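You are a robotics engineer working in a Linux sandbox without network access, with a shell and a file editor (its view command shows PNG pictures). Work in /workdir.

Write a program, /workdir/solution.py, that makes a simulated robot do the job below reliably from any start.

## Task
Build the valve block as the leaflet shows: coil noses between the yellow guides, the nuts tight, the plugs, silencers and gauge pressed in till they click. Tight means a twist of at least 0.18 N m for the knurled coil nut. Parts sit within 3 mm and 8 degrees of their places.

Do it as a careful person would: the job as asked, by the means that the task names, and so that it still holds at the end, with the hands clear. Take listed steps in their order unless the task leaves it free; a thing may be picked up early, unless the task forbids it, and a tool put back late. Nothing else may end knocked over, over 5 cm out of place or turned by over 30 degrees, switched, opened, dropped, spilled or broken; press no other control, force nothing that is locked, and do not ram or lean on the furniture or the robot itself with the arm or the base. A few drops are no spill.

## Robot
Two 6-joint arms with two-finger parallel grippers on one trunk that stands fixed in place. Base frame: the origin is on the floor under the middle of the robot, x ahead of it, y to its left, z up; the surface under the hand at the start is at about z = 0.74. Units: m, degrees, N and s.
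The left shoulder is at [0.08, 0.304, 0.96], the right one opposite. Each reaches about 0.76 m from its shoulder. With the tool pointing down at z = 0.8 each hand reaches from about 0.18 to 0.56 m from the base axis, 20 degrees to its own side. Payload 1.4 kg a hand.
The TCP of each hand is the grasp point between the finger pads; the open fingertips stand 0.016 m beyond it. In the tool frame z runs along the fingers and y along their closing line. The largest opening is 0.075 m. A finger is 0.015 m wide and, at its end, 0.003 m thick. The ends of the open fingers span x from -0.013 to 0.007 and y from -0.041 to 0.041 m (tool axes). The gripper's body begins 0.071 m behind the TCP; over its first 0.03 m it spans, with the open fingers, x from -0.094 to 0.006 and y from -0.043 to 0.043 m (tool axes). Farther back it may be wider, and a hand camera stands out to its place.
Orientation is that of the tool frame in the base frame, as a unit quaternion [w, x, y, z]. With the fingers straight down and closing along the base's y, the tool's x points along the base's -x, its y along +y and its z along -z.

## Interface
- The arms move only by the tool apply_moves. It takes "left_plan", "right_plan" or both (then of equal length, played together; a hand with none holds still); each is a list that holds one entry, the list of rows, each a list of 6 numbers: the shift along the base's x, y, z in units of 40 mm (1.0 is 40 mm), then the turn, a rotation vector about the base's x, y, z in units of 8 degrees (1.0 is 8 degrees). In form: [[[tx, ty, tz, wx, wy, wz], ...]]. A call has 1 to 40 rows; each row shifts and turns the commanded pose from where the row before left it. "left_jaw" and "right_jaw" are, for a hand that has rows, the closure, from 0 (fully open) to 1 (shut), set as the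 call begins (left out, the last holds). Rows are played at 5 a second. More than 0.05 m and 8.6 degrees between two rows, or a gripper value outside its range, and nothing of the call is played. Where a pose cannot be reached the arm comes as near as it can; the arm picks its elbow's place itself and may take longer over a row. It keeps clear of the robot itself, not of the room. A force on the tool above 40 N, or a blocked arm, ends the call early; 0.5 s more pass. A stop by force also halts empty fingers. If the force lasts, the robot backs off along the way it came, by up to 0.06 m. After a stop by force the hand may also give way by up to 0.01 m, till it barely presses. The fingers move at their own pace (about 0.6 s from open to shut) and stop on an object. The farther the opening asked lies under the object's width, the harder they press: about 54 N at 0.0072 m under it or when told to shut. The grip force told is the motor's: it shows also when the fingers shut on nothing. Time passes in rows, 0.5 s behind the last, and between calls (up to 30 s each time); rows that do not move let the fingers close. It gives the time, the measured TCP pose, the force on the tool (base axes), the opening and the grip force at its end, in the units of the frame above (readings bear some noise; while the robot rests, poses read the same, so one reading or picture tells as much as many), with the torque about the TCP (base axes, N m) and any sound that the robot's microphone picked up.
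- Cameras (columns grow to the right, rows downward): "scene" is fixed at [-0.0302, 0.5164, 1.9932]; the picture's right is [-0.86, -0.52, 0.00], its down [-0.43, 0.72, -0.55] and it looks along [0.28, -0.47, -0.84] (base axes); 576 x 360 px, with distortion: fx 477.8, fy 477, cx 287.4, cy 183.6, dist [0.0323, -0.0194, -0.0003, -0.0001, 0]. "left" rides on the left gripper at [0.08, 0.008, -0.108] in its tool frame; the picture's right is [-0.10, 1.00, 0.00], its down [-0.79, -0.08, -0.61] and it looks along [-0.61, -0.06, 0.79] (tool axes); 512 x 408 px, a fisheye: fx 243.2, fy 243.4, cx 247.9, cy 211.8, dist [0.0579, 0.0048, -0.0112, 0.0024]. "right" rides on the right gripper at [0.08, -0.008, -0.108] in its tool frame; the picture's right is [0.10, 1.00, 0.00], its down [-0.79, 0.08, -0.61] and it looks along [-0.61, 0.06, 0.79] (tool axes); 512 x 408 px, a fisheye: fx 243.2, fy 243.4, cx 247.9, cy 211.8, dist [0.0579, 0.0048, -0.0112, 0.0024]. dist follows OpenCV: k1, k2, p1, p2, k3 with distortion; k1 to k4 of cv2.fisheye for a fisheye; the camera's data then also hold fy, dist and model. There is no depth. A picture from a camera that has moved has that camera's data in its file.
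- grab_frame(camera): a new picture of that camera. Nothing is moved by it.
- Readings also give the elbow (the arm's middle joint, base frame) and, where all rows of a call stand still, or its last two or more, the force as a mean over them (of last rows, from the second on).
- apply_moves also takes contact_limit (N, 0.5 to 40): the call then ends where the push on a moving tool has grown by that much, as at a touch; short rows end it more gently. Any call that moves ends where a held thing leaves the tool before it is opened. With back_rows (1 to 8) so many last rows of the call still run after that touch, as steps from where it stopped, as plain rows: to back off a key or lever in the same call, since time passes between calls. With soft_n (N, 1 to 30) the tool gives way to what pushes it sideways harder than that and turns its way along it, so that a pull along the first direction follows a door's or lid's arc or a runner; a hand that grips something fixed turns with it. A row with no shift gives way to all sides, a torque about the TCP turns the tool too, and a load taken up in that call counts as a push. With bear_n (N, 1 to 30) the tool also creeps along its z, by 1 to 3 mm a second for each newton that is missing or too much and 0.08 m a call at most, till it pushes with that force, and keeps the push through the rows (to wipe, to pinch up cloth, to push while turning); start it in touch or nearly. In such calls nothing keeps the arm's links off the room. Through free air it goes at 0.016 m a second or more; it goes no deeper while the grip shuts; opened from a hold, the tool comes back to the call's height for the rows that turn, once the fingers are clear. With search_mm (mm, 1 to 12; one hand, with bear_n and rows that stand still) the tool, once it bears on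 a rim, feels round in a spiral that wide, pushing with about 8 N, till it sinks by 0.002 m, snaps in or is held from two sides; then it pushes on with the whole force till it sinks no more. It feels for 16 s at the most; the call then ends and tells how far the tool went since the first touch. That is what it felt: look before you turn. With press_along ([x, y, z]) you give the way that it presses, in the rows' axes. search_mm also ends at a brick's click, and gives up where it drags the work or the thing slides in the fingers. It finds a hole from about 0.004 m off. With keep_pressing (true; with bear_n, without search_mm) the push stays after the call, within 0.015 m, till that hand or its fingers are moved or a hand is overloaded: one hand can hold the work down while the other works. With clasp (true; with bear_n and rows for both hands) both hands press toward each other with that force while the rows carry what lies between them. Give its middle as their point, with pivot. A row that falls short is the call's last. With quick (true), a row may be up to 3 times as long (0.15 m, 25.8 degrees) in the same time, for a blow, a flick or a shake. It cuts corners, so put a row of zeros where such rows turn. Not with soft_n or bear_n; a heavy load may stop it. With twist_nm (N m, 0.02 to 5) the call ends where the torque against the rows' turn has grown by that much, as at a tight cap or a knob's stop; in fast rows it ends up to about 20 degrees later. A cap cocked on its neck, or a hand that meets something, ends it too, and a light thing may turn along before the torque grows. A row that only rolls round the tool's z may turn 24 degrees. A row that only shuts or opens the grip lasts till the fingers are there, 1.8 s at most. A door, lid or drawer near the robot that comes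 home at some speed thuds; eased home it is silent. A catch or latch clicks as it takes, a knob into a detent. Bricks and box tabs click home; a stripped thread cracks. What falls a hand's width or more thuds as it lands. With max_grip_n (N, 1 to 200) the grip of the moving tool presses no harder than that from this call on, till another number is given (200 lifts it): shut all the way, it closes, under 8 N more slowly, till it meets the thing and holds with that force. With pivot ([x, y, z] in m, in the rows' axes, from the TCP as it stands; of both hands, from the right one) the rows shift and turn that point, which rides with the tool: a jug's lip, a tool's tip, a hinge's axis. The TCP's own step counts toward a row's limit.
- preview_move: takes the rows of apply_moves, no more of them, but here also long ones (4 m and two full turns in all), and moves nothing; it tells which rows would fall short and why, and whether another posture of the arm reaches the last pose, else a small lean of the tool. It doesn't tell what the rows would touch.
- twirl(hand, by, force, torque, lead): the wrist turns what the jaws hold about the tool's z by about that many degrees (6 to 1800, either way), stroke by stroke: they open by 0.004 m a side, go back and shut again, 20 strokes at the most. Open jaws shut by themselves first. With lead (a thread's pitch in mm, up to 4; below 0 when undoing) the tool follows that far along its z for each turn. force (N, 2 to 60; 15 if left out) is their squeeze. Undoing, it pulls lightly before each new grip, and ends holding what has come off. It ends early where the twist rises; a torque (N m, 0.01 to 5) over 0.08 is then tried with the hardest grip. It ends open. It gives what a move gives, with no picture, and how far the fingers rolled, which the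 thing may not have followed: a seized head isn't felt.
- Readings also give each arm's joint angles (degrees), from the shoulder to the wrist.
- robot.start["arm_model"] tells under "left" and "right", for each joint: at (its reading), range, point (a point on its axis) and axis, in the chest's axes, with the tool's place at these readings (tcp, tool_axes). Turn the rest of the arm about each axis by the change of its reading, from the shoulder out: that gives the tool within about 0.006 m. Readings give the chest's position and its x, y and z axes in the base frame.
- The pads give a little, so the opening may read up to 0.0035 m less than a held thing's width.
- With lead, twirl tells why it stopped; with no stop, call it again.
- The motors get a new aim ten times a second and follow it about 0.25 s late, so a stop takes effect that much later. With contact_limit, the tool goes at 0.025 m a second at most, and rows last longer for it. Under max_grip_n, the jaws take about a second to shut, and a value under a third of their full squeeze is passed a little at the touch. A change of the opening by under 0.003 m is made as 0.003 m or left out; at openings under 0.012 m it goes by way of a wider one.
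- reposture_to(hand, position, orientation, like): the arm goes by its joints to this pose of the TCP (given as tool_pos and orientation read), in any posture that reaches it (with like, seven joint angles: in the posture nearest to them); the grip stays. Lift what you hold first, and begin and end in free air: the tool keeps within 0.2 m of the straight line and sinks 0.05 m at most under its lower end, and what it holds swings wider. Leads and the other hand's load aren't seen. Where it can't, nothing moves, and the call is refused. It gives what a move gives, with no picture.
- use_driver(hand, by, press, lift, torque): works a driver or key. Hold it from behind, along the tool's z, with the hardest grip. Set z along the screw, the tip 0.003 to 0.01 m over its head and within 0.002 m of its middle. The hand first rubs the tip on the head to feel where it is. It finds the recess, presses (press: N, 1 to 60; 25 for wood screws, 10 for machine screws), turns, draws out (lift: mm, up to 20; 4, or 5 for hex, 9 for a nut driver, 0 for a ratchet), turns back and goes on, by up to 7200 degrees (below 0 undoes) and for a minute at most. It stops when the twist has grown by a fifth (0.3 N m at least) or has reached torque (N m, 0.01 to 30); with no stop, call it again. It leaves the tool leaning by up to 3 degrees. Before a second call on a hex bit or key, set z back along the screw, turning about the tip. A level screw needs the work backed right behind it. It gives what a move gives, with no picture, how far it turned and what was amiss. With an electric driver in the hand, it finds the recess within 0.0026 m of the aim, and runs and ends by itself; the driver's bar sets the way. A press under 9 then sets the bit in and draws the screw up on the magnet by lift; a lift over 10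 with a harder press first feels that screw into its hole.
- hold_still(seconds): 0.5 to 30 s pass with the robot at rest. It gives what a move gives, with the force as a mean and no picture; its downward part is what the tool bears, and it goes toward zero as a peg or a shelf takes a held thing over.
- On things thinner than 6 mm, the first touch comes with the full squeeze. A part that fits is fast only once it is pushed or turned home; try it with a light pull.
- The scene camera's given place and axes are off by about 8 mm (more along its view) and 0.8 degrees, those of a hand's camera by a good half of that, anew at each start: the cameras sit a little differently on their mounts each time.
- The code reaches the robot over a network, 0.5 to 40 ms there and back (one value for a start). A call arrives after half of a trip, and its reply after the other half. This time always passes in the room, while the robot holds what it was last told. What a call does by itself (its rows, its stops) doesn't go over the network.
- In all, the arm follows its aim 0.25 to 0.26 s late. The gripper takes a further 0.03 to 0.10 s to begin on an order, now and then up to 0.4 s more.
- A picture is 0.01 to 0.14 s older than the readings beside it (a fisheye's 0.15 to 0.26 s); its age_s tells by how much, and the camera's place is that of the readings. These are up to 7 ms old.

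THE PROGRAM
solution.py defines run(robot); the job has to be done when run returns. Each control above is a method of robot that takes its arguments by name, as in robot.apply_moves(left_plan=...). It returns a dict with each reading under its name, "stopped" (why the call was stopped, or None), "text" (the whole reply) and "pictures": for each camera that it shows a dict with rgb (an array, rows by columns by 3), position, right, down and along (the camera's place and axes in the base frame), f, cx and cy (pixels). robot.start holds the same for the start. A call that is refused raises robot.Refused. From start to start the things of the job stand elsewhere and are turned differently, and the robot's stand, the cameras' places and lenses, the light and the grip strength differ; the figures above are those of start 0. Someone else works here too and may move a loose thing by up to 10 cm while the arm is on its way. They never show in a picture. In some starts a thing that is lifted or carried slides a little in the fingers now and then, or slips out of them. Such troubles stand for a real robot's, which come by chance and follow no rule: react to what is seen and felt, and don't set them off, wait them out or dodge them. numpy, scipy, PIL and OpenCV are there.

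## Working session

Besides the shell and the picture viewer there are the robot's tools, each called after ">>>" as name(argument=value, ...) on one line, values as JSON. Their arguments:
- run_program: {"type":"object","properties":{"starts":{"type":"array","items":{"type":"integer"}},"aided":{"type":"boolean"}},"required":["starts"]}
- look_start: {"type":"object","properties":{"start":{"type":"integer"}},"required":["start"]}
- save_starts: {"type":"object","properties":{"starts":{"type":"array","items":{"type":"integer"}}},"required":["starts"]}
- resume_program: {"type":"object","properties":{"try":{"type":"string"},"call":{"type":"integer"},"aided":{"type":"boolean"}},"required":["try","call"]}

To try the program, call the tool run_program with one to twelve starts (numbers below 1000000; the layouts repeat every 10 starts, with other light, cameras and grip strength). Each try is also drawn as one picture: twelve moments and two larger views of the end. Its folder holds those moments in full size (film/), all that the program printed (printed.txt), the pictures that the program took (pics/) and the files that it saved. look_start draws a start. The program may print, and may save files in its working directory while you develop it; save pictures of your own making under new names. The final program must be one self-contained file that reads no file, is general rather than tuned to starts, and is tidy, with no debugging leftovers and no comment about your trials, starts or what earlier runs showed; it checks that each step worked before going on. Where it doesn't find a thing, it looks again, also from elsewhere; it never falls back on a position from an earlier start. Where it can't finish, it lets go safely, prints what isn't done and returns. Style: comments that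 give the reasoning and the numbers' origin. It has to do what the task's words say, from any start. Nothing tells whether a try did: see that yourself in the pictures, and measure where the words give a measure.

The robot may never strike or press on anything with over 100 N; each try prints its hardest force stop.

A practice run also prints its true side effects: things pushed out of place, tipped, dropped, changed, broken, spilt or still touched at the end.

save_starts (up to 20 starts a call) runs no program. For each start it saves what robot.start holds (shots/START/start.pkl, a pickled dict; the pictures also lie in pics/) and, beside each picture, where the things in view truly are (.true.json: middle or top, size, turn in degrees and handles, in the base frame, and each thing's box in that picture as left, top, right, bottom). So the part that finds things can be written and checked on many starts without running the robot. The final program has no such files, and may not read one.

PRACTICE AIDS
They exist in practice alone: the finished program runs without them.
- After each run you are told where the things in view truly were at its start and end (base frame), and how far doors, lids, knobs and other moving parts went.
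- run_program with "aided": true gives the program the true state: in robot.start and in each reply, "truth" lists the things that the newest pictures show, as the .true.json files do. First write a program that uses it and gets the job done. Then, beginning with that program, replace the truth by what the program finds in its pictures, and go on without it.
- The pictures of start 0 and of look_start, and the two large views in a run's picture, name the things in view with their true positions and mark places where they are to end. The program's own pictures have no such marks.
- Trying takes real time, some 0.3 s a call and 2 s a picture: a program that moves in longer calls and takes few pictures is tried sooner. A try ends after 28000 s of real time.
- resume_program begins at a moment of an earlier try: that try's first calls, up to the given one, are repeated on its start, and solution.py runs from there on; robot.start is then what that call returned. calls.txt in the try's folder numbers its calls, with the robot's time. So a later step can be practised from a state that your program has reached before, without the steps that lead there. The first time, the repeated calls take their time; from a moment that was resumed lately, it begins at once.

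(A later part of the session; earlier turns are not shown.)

```bash
cd /workdir && cat src/70_plan.py; sed -n 105,175p src/80_job.py
```

```text
# ---------------------------------------------------------------------------
# Choosing grips and ways.  With the fingers straight down an arm reaches only
# about 500 mm, so far places need a tilted hand, and where no one grip suits
# both ends a part is set down on the bench in between and taken anew.
# ---------------------------------------------------------------------------

# The grip point's height on the part and its distance beyond the TCP; then, for each side
# from which the part can be taken: the azimuth, the width there and the y of its middle.
HOLDS = {
    "coil": (19, 6, [(0, 42.5, -6.45), (90, 24, 0), (180, 42.5, -6.45), (270, 24, 0)]),
    "nut": (11, 9, [(0, 25.6, 0)]),
    "plug": (24, 8, [(0, 15.4, 0), (90, 21, 0)]),
    "silencer": (34, 3, [(0, 15.6, 0)]),
    "gauge": (33, 6, [(0, 39.4, 0)]),
}
# A fallen part is taken at this height on it, from any side, and with the very fingertips if need be.
WAISTS = {"coil": 15, "nut": 10, "plug": 19, "silencer": 32, "gauge": 32.5}
# At this tilt an upright push passes through the soft wrist joints and does not bend them.
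BEST_TILT = 13
GAP = 11.0          # by how much the fingers open wider than a part
# The trunk's plate ends at this x and z, and an upper arm is this thick, by where preview_move finds the body in the way.
PLATE_FRONT, PLATE_TOP, LINK_RADIUS = 165.0, 856.0, 46.0


class Grip:
    """A way to hold a part: `tool` is the hand's pose in the part's frame.

    The pads close along the y axis of `line`, a pose at the grip point, and `tilt` turns the hand
    about that axis.  In a rough grip the part may swing round, so its width there is only a guess.
    """

    def __init__(self, line, width, tilt, depth, rough=False):
        self.tool = line @ pose(matrix=hand_down(0, tilt * DEG)) @ pose(-UP * depth)
        self.width, self.tilt, self.rough = width, tilt, rough


def side_grips(kind, height, tilts, depths):
    return [Grip(upright(0, middle, height, azimuth * DEG), width, tilt, depth)
            for azimuth, width, middle in HOLDS[kind][2] for tilt in tilts for depth in depths]


def rough_grips(kind):
    """Grips from every direction, each centred on the part's extent along its closing line."""
    shape, waist, grips = SHAPES[kind], UP * WAISTS[kind], []
    for azimuth, slant in itertools.product(np.arange(0, PERIOD[kind] or 1e-3, 30 * DEG), range(-90, 91, 30)):
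        turn = rotation(UP * azimuth) @ rotation((slant * DEG, 0, 0))
        low, high = -shape.depth(turn[:, 1]), shape.depth(-turn[:, 1])
        line = pose(waist + turn[:, 1] * ((low + high) / 2 - waist @ turn[:, 1]), turn)
        grips += [Grip(line, round(high - low), tilt, depth, True) for tilt in range(-180, 180, 15) for depth in (10, 14.5, 17.5)]
    return grips


GRIPS = {kind: side_grips(kind, height, range(-30, 61, 5), [depth]) for kind, (height, depth, _) in HOLDS.items()}
FALLEN_GRIPS = {kind: side_grips(kind, height, range(-180, 180, 5), (10, 14.5)) for kind, height in WAISTS.items()}


def turned_like(kind, place, model):
    """Of the poses that cannot be told from `place`, the one whose turn is nearest to the model's."""
    turn = yaw_of(inverse(place) @ model)
    return place @ upright(0, 0, 0, turn - wrap(turn, PERIOD[kind]) if PERIOD[kind] else turn)


@functools.lru_cache(None)
def hand_balls(opening, mirror):
    """Balls (x, y, z, radius) that stand for the hand in the tool frame, as it meets the bench at various tilts."""
    back, waist, instep, heel = np.array([(-7, 2.5, 15.5), (-28, 2, -12), (-52, 2, -36), (-90.5, 3, -50)])
    blade = np.vstack([between(TIP, KNEE, 5), between(KNEE, HIP, 4)[1:], between(TIP, KNEE, 3) * (1, 0, 1),
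                       between(back, waist, 5), between(waist, instep, 3)[1:], between(instep, heel, 3)[1:],
                       [(1, 3, 15.5), (-2, 5, 0), (-8, 6, -12), (-14, 11, -32), (-30, 12, -50), (-90.5, 20, -50)]])
    balls = [np.c_[on_finger(blade, opening, finger), np.zeros(len(blade))] for finger in (1, -1)]
    side = max(31, opening / 2 + 13)
    balls += [[(x, y, z, 13) for x in (-82, -56, -30, -3) for y, z in ((-side, -75), (0, -75), (side, -75), (-31, -93), (31, -93))],
              [(84, -8 * mirror, -116, 18), (40, 0, -118, 12), (-44, 0, -125, 42), (-44, 0, -166, 48)]]
    return np.vstack(balls)


def placed(balls, tools):
    return balls[:, :3] @ np.swapaxes(tools[:, :3, :3], 1, 2) + tools[:, None, :3, 3]


def off_the_body(arm, tools, balls):
    """The balls' distances from the robot itself, which its controller reckons from the readings."""
    readings, joints, _ = forward(arm.shoulder, arm.calibration.joints(tools))
    points, root, link = placed(balls, readings), joints[:, 1:2], joints[:, 2:3] - joints[:, 1:2]
    along = np.clip(((points - root) * link).sum(-1, keepdims=True) / UPPER_ARM ** 2, 0, 1)
    return np.minimum(norm(points - root - along * link) - LINK_RADIUS,
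                      np.maximum(points[..., 0] - PLATE_FRONT, points[..., 2] - PLATE_TOP))


def room(world, arm, tools, opening, without=(), load=None):
    """The least gap between the hand at each pose and what is known; `load` adds the balls of a held part."""
    balls = hand_balls(round(opening), arm.mirror)
    if load is not None:
        balls = np.vstack([balls, load])
    points = placed(balls, tools)
    right, left = world.bench_sides()
    gaps = np.minimum.reduce([points[..., 2] - BENCH_TOP, points[..., 1] - right - 25, left + 60 - points[..., 1],
                              off_the_body(arm, tools, balls) - 20])
    for body in world.scene(*without):
        local = carry(inverse(body.pose), points)
        outside = np.maximum(body.shape.corners[0] - local, local - body.shape.corners[-1]).max(-1)
        near = outside < balls[:, 3] + 25
        # The leaflet's place is known less well than the others'.
        gaps[near] = np.minimum(gaps[near], body.shape.clearance(local[near]) - 8 * (body is world.leaflet))
    return (gaps - balls[:, 3]).min(1)


def slack(arm, tools):
    """How far the joints stay from their limits at these poses.

    A nearly straight elbow has little reach left in it, so there 2.5 mm count as a degree.
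    """
    q = arm.calibration.joints(tools)
    reach = (UPPER_ARM + FOREARM) * (np.cos((JOINT_LOW[2] - KINK) / 2) - np.cos(np.maximum(q[..., 2] - KINK, 0) / 2))
    return np.minimum(np.minimum(q - JOINT_LOW, JOINT_HIGH - q).min(-1), reach / 2.5 * DEG)


def mishaps_near(world, tools):
    """How often something went wrong with the hand at, or straight above, each of these poses."""
    count = np.zeros(len(tools))
    for mishap in world.mishaps:
        alike_turn = np.einsum("nij,ij->n", tools[:, :3, :3], mishap[:3, :3]) > 1 + 2 * np.cos(18 * DEG)
        count += alike_turn & (norm(tools[:, :2, 3] - mishap[:2, 3]) < 15)
    return count


def awkwardness(world, arm, tools, width, without, height):
    """A cost for coming straight down to each pose from this height; infinite where the hand cannot."""
    column = tools[:, None] + np.multiply.outer(np.linspace(0, height, 3), pose(UP) - np.eye(4))
    margin, cost = slack(arm, column).min(1), np.full(len(tools), np.inf)
    able = margin > 2 * DEG
    if able.any():
        gap = room(world, arm, column[able].reshape(-1, 4, 4), width + GAP, without).reshape(able.sum(), -1).min(1)
        gap = np.minimum(gap, room(world, arm, tools[able], width, without))
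        cost[able] = np.where(gap > 1, 6 / np.clip(gap, 1, 12) + 6 * DEG / np.minimum(margin[able], 20 * DEG), np.inf)
    return cost + 2 * mishaps_near(world, tools)


def grip_costs(world, arm, part, place, grips, height=28):
    """The awkwardness of each grip (columns) for each way round (rows) that the part may be at a place."""
    tools = alike(part.name, place)[:, None] @ np.array([grip.tool for grip in grips])
    widths, slant = np.array([grip.width for grip in grips]), np.abs(tools[..., 2, 1])
    costs = np.full(slant.shape, np.inf)
    for width in set(widths):
        # Only a hand that comes from above, its closing line near level, is worth working out.
        worth = (widths == width) & (tools[..., 2, 2] < -0.45) & (slant < 0.45)
        if worth.any():
            costs[worth] = awkwardness(world, arm, tools[worth], width, [part], height) + 6 * slant[worth]
    return costs


def seat_costs(world, arms, part, seat, grips):
    """For each arm (rows) and grip (columns), the awkwardness of pressing the part into its seat."""
    pressing = np.array([((grip.tilt - BEST_TILT) / 22) ** 2 for grip in grips])
    return pressing + [grip_costs(world, arm, part, seat, grips, ENTRY[part.name][0] + 10).min(0) for arm in arms]


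def free_spots(world, arms, count=4):
    """Places on the bare bench, well away from all things and its edges, that both arms reach best."""
    roomy = cv2.erode(world.bare.astype(np.uint8), np.ones((9, 9)), borderValue=0) > 0
    spots = MAP[roomy & (MAP[..., 0] >= PLATE_FRONT + 115)]
    gap = np.min([body.shape.clearance(carry(inverse(body.pose), spots)) for body in world.scene()], axis=0)
    cost = np.max([norm(spots[:, :2] - arm.shoulder[:2]) for arm in arms], axis=0) - 2 * np.minimum(gap, 90)
    return [place for _, place in distinct(zip(-cost[gap > 45], map(pose, spots[gap > 45])), 110, 1, count)]


def plan_leg(world, arms, parts, seat):
    """The next carry that brings one of these like parts toward the seat, or None.

    Gives the arm, the part, its pose as it is to be gripped, the grip, and where it goes.  A
    grip turns a part by up to 90 degrees, so one that is upside down needs two stops on the bench.
    """
    if not parts:
        return None
    kind, fallen = parts[0].name, not stands(parts[0].pose)
    grips = GRIPS[kind] + FALLEN_GRIPS[kind] * fallen
    taking = np.array([[grip_costs(world, arm, part, part.pose, grips) for arm in arms] for part in parts])
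    # In the very fingertips a part's place is some millimetres in doubt, so one that can stand is stood up first.
    spindly = kind in ("silencer", "gauge")
    doubt = 5 * (np.arange(len(grips)) >= len(GRIPS[kind])) * (not spindly)
    putting = onward = seat_costs(world, arms, parts[0], seat, grips) + doubt
    stops = []
    if (taking + putting[:, None]).min() > 6:
        turns = attitudes(kind, RESTS[kind][:1], 15) + attitudes(kind, RESTS[kind][1:] * fallen, 30)
        stops = [at_level(SHAPES[kind], spot @ turn, BENCH_TOP) for spot in free_spots(world, arms) for turn in turns]
    if stops:
        there = np.array([[grip_costs(world, arm, parts[0], stop, grips).min(0) for arm in arms] for stop in stops])
        # Each stop takes time and is one more chance for a slip; on a thin stem a part may topple.
        extra = np.array([5 if stands(stop) and spindly else 2.5 for stop in stops])
        for _ in range(3):
            via = there + ((there + onward).min((1, 2)) + extra)[:, None, None]
            onward = np.minimum(putting, via.min(0))
    total = taking + onward[:, None]
    if np.isinf(total.min()):
        return None
    p, a, way_round, g = np.unravel_index(total.argmin(), total.shape)
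    goal = seat if onward[a, g] == putting[a, g] else stops[via[:, a, g].argmin()]
    return arms[a], parts[p], alike(kind, parts[p].pose)[way_round], grips[g], goal


def plan_rescue(world, arms, parts):
    """Like `plan_leg`, but any grip will do, and the part only goes to the bare bench, where it can be dealt with."""
    kind = parts[0].name
    for grips in (GRIPS[kind] + FALLEN_GRIPS[kind], rough_grips(kind)):
        taking = np.array([[grip_costs(world, arm, part, part.pose, grips) for arm in arms] for part in parts])
        if np.isfinite(taking.min()):
            p, a, way_round, g = np.unravel_index(taking.argmin(), taking.shape)
            return arms[a], parts[p], alike(kind, parts[p].pose)[way_round], grips[g], None
    return None


def load_balls(arm):
    if not arm.held:
        return None
    shape = arm.held.shape
    middles = np.vstack([shape.middle - shape.half * UP, shape.middle + shape.half * UP])
    ring = np.array([(1, 1, 0), (1, -1, 0), (-1, 1, 0), (-1, -1, 0)]) * 0.85
    points = (middles[:, None] + ring * np.tile(shape.half, (2, 1))[:, None]).reshape(-1, 3)
    return np.c_[carry(arm.grip, points), np.zeros(len(points))]


def joint_line(a, b):
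    return between(a, b, int(np.abs((b - a) / PACE).max()) + 2)[1:]


def way(world, arm, goal, opening):
    """Joint angles that lead to the goal: up, across and down, no higher than needed."""
    def raised(tool, rise):
        return within_limits(arm.calibration.joints(shifted(tool, UP * rise)))

    def gaps(path):
        return room(world, arm, arm.calibration.tool(path), opening, [arm.held], load_balls(arm))

    start, best = arm.tool, (-np.inf, None)
    for up, down in sorted(itertools.product((0, 25, 50, 90, 140, 200), repeat=2), key=sum):
        first = [raised(start, rise) for rise in np.linspace(0, up, int(up / 20) + 2)[1:]] if up else [arm.q]
        last = [raised(goal, rise) for rise in np.linspace(down, 0, int(down / 20) + 2)] if down else [raised(goal, 0)]
        middle = joint_line(first[-1], last[0])
        # Moving fast, the arm trails and sags by up to 15 mm; on a short way it keeps closer.
        spare = gaps(middle).min() - min(18, 0.3 * norm(goal[:3, 3] - start[:3, 3]))
        if spare > best[0]:
            best = (spare, np.vstack([first, middle, last[1:] + last[-1:] * 2]))
        if spare > 0:
            break
    if best[0] < -12:
        raise Unreachable("no free way")
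    return best[1]


def viewpoint(world, arm, point, distance, side, slope):
    """A hand pose that shows the point above the fingers, as near to this side and tilt (degrees) as the arm can."""
    toward = np.arctan2(*(point - arm.shoulder)[1::-1])
    choices = np.array(list(itertools.product(np.arange(-75, 76, 15), np.arange(-5, 60, 5), (1, 1.2, 1.5, 2, 2.6))))
    axes = np.array([hand_down(toward + turn * DEG, tilt * DEG) for turn, tilt, _ in choices])
    # This direction of the tool frame lies midway between the fingertips and the picture's top.
    sight = np.array([-0.3, 0, 0.954]) * distance * choices[:, 2:] + arm.calibration.mount[:3, 3]
    tools = np.array([pose(point - r @ s, r) for r, s in zip(axes, sight)])
    cost = np.abs(choices[:, 0] - side) / 20 + np.abs(choices[:, 1] - slope) / 15 + 5 * (choices[:, 2] - 1)
    able = slack(arm, tools) > 3 * DEG
    able[able] = room(world, arm, tools[able], FULL_OPENING, [arm.held], load_balls(arm)) > 22
    if not able.any():
        raise Unreachable("no place to look from")
    return tools[able][cost[able].argmin()]
            self.inspect(holder)

    def hunt(self, part):
        """Look for a lost part on a seat under it, then round where it was, from three sides, and then all over the bench."""
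        world, last, start = self.world, part.position * (1, 1, 0) + BENCH_TOP * UP, part.pose
        for seat in world.seats(part.name):
            if norm(seat[:2, 3] - last[:2]) < 25 and world.vacant(part, seat):
                with contextlib.suppress(Unreachable):
                    if self.examine(part, seat[:3, 3] + UP * (part.shape.height / 2 + 4)):
                        return
        right, left = world.bench_sides()
        spots = [np.array([x, y, BENCH_TOP]) for x in (300, 470, 640) for y in np.arange(max(right, -700) + 100, min(left, 700), 180)]
        looks = [(last, side) for side in (0, 60, -60)] + [(spot, 0) for spot in sorted(spots, key=lambda spot: norm(spot - last))]
        tried = []
        for point, side in looks:
            with contextlib.suppress(Unreachable):
                for middle in world.suspects(self.look_at(point + UP * 20, 240, side)[0], part, point):
                    if sum(norm(middle - other) < 20 for other in tried) < 2:
                        tried.append(middle)
                        if self.examine(part, middle):
                            return
        part.pose = start
        raise Trouble(f"a {part.name} is nowhere to be seen")

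    def examine(self, part, middle):
        """Look closely at a place from three sides; True if the lost part is there."""
        views = [self.look_at(middle, 190, side, slope)[0] for side, slope in ((50, 30), (-50, 30), (0, 5))]
        part.pose = pose(middle - UP * part.shape.height / 2)
        if self.world.make_out(views, part) > 0.5:
            part.state = "loose"
            self.world.put_to_rest(part)
        return part.state == "loose"

    # ----- taking and carrying

    def take(self, arm, part, grip, place):
        """Pick the part up with a grip that was planned for it at this place."""
        world, planned = self.world, place @ grip.tool
        part.pose = place
        # The first picture has to look down on the part, and from a tilted hand it has to reach it.
        sight, ahead = part.middle - carry(planned, arm.calibration.mount[:3, 3]), planned[:3, 2] * (1, 1, 0)
        rise = max(70, 110 + sight[2])
        back = max(0, 110 * np.tan(min(np.arcsin(norm(ahead)) + 8 * DEG, 58 * DEG)) - norm(sight[:2])) * (sight @ ahead > 60)
        self.go(arm, shifted(planned, UP * rise - back * unit(ahead)), grip.width + GAP)
        view, seen = world.look(arm)
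        if any(holder.state == "doubtful" and part in world.riders(holder) for holder in world.holders):
            raise Trouble("a holder has been moved")
        if part not in seen:
            part.state = "lost"
            raise Trouble(f"the {part.name} is not where it was")
        part.pose = turned_like(part.name, part.pose, place)
        tools = np.array([shifted(part.pose @ grip.tool, UP * rise) for rise in (0, 14, 28)])
        if (norm(difference(tools[0], planned)[:3]) > 12 or slack(arm, tools).min() < 0
                or room(world, arm, tools, grip.width + GAP, [part]).min() < -0.5):
            raise Trouble(f"the {part.name} needs another grip")
        views = [view]
        for rise in (28, 0):
            arm.glide(shifted(part.pose @ grip.tool, UP * rise), step=7)
            if part in world.look_closer(arm, views, seen):
                raise Trouble(f"the {part.name} is no longer there")
        arm.settle(part.pose @ grip.tool, ORIGIN, 1.5, 1.4)
        if norm(difference(part.pose @ grip.tool, arm.tool)[:3]) > 4.5:
            raise Trouble(f"the hand does not get down to the {part.name}")
        arm.set_opening(0)
        if not (10 < arm.opening < grip.width + 4 if grip.rough else -4 < arm.opening - grip.width < 1.5):
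            raise Trouble(f"the fingers missed the {part.name}")
        # Closing, the pads centre the part and set it square to them.
        off = as_six(inverse(arm.tool) @ part.pose @ grip.tool) * (1, 0, 1, 0, 1, 0)
        arm.held, arm.heard, part.state = part, "", "held"
        arm.grip = arm.first_grip = nudge(off) @ inverse(grip.tool)
        start = arm.tool
```

```bash
cd /workdir && cp -r src dev/src_ctx11 && cat dev/build.py && cat dev/ed.py && grep -n "on_level" dev/*.py | head -5; awk '{ if (length($0) > 120) print FILENAME":"FNR": "$0 }' src/*.py | wc -l;  awk '{ if (length($0) > 120) print FILENAME":"FNR": "$0 }' src/*.py
```

```text
import sys,glob
src=''.join(open(f).read().rstrip()+'\n\n\n' for f in sorted(glob.glob('/workdir/src/*.py')))
extra=''.join(open('/workdir/dev/'+f).read()+'\n' for f in sys.argv[1:])
open('/workdir/solution.py','w').write((src+extra).rstrip()+'\n'); compile(src+extra,'s','exec'); print(len((src+extra).split('\n')),'lines')
def sub(p,*pairs):
    if isinstance(pairs[0],str): pairs=list(zip(pairs[::2],pairs[1::2]))
    p='/workdir/'+p; s=open(p).read()
    for a,b in pairs:
        assert s.count(a)==1,(p,a,s.count(a)); s=s.replace(a,b)
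    open(p,'w').write(s)
dev/t13.py:10:        k=np.ones((3,3)); pure=(cv2.erode(lab,k)==cv2.dilate(lab,k))[px[:,1],px[:,0]]; g=v.on_level(px,740); t=tones(v.rgb[px[:,1],px[:,0]])
dev/t27.py:10:        g=v.on_level(px,740); ok&=(cs[0][3]>=0)|((g[:,0]>300)&(g[:,0]<620)&(abs(g[:,1]-B[0].position[1])<400))
47
src/25_search.py:15: SURFACE_SPREAD = np.stack([np.maximum(TONE_SPREAD, (0.3, 0.08, 0.025)), np.maximum(TONE_SPREAD, (0.3, 0, 0))], 1).reshape(-1, 3)
src/30_things.py:58:     "coil": Shape([box((-11.8, 11.8), (-14.9, 14.8), (0.7, 30), "black"), box((-7, 7), (-26.8, -14.9), (0.5, 21.8), "grey"),
src/30_things.py:81: ENTRY = {"coil": (39.5, 33, 4), "nut": (9.8, 8.3, 4), "plug": (8.3, 4.5, 20), "silencer": (13, 8, 6), "gauge": (14, 9, 6)}
src/40_kinematics.py:115:         return [self.local @ place for place in poses], shared @ spread([3] * 3, [0.3] * 3) @ shared.T + block_diag(*own)
src/45_hand.py:69:         pieces += [on_finger([TIP, KNEE, TIP * (1, 0, 1), KNEE * (1, 0, 1), BACK_TIP + (0, 0, 2.5), waist], opening, finger),
src/45_hand.py:70:                    on_finger([KNEE, HIP, ROOT, KNEE * (1, 0, 1), ROOT * (1, 0, 1), waist, (-74, 3, ROOT[2])], opening, finger)]
src/45_hand.py:74:         cv2.fillConvexPoly(hand, cv2.convexHull(np.rint(view.project_local(carry(inverse(mount), points))).astype(np.int32)), 1)
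src/50_arm.py:32:         self.shoulder = 1000 * (np.array(robot.start["chest position"]) + (*model["point"][0][:2], model["point"][1][2]))
src/50_arm.py:51:         self.reading = pose(1000 * np.array(reply[self.side + "_tool_pos"]), Rotation.from_quat([x, y, z, w]).as_matrix())
src/50_arm.py:95:             rows = [(difference(b, a) / np.repeat([40, 8 * DEG], 3)).round(7).tolist() for a, b in zip(batch, batch[1:])]
src/60_world.py:13:          for kind, turns in {"coil": [(0, -90), (-90, 0), (90, 0)], "nut": [], "plug": [(90, 0)], "silencer": [], "gauge": []}.items()}
src/60_world.py:20: MAP = np.stack(np.meshgrid(np.arange(200, 800, MAP_CELL), np.arange(-900, 901, MAP_CELL), [BENCH_TOP], indexing="ij"), -1)[:, :, 0]
src/60_world.py:37:         found += [upright(0, 0, 0, a) @ rest @ pose(-UP * shape.height / 2) for a in np.arange(0, period or 1e-3, step * DEG)]
src/60_world.py:99:         for _, place in distinct(search(view, [], shape, [around @ upright(0, 0, 0, a) for a in yaws], reach, 6), 30, 0.4, 6):
src/60_world.py:102:             share, count, information = fit(view, [body], {body: FIXED}, spread([120] * 3, [30] * 3), (6, 5, 4, 3, 2, 1.5))
src/60_world.py:130:             trials = best + span * np.stack(np.meshgrid(*(np.linspace(-1, 1, n) for n in (21, 21, 7))), -1).reshape(-1, 3)
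src/60_world.py:179:         found = self.best_fit(view, holder, [(score ** 0.2, place) for score, place in distinct(matches, 20, 0.3, count)],
src/60_world.py:188:             if not self.find_holder(view, holder, upright(500, view.pose[1, 3], BENCH_TOP), np.arange(0, 180, 7.5) * DEG, 380):
src/60_world.py:196:         straight = turned(part.pose, unit(np.cross(up, UP)) * np.arccos(min(up[2], 1)) * (up[2] > np.cos(14 * DEG)), part.middle)
src/60_world.py:220:         matches = [(score, self.grounded(view, part, place)) for score, place in sorted(matches, key=lambda m: -m[0])[:200]
src/60_world.py:222:         return [(score, place) for score, place in matches if (fallen or place[2, 3] < BENCH_TOP + 12) and self.vacant(part, place)]
src/60_world.py:232:         spots = [(score, pose(carry(place, UP * shape.height / 2))) for score, place in self.guesses(view, part, around, 110, True)]
src/60_world.py:245:         tables = [(view.pose[:3, 3], search(view, self.scene(part), part.shape, places, reach, 1.3, 1)) for view in views]
src/60_world.py:262:         matches = self.crossed(views, part, [shifted(turn, part.middle) for turn in attitudes(part.name, rests, 30)], 20)
src/60_world.py:267:                 _, part.pose = max(self.crossed(views, part, [turned(part.pose, turn, part.middle) for turn in turns], 4),
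src/60_world.py:269:             fit(views[0], scene, {part: spread([2] * 3, [5] * 3)}, block_diag(*[spread([1] * 3, [0.1] * 3)] * len(views)),
src/60_world.py:271:             found = np.array([[result[part] for result in fit(view, scene, {part: FIXED}, reaches=[1.5])[:2]] for view in views])
src/60_world.py:342:                 self.move_holder(holder, shifted(holder.pose, best_shift(view, self.scene(), [holder, *self.riders(holder)], 16)))
src/60_world.py:345:             quality = np.average(list(share.values()), weights=np.clip(list(count.values()), 1e-3, 150)) - 0.05 * shift.any()
src/60_world.py:346:             best = max(best, (quality, {thing: thing.pose for thing in start}, share, count, information), key=lambda entry: entry[0])
src/60_world.py:379:                     found = not attempt and count[body] > 300 and self.in_view(view, body) and self.anchor(arm, view, arm.q)
src/60_world.py:381:                     found = not attempt and count[body] > 60 and self.find_holder(view, body, body.pose, np.arange(-88, 89, 4) * DEG, 130)
src/70_plan.py:21: # The trunk's plate ends at this x and z, and an upper arm is this thick, by where preview_move finds the body in the way.
src/70_plan.py:49:         grips += [Grip(line, round(high - low), tilt, depth, True) for tilt in range(-180, 180, 15) for depth in (10, 14.5, 17.5)]
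src/70_plan.py:72:     balls += [[(x, y, z, 13) for x in (-82, -56, -30, -3) for y, z in ((-side, -75), (0, -75), (side, -75), (-31, -93), (31, -93))],
src/80_job.py:49:             goal = joints_for(arm.shoulder, pose((x, -arm.mirror * y, 1005), hand_down(arm.mirror * (300 - y) / 1200, tilt * DEG)))
src/80_job.py:108:         """Look for a lost part on a seat under it, then round where it was, from three sides, and then all over the bench."""
src/80_job.py:116:         spots = [np.array([x, y, BENCH_TOP]) for x in (300, 470, 640) for y in np.arange(max(right, -700) + 100, min(left, 700), 180)]
src/80_job.py:117:         looks = [(last, side) for side in (0, 60, -60)] + [(spot, 0) for spot in sorted(spots, key=lambda spot: norm(spot - last))]
src/80_job.py:147:         back = max(0, 110 * np.tan(min(np.arcsin(norm(ahead)) + 8 * DEG, 58 * DEG)) - norm(sight[:2])) * (sight @ ahead > 60)
src/80_job.py:214:         places = np.array([at_level(part.shape, spot @ upright(0, 0, 0, a * DEG) @ pose(matrix=part.pose[:3, :3]), BENCH_TOP + rise)
src/80_job.py:281:             if self.start_nut(arm) if part.name == "nut" else (world.at_seat(part) and height() <= inside or "snap" in arm.heard):
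src/80_job.py:329:                 best = max(best, (merit / (1 + mishaps_near(self.world, stroke).max()), arm, stroke), key=lambda entry: entry[0])
src/80_job.py:370:                     angle = self.turn_nut(arm, seat, tools[0], np.arange(1.5, min(sweep, 30), 1.5), FULL_SQUEEZE, torque)
src/80_job.py:385:                 share, _, _ = fit(view, self.world.scene(), {part: spread((0.2, 0.2, 3), (0.3, 0.3, 3))}, reaches=(5, 3, 2, 1.5))
src/80_job.py:410:         if arm.held and self.world.at_seat(arm.held) and (arm.holds_fast() if arm.held.name == "nut" else "snap" in arm.heard):
src/80_job.py:437:             for seat in sorted(world.seats(kind), key=lambda seat: -seat_costs(world, self.arms, model, seat, GRIPS[kind]).min()):
```

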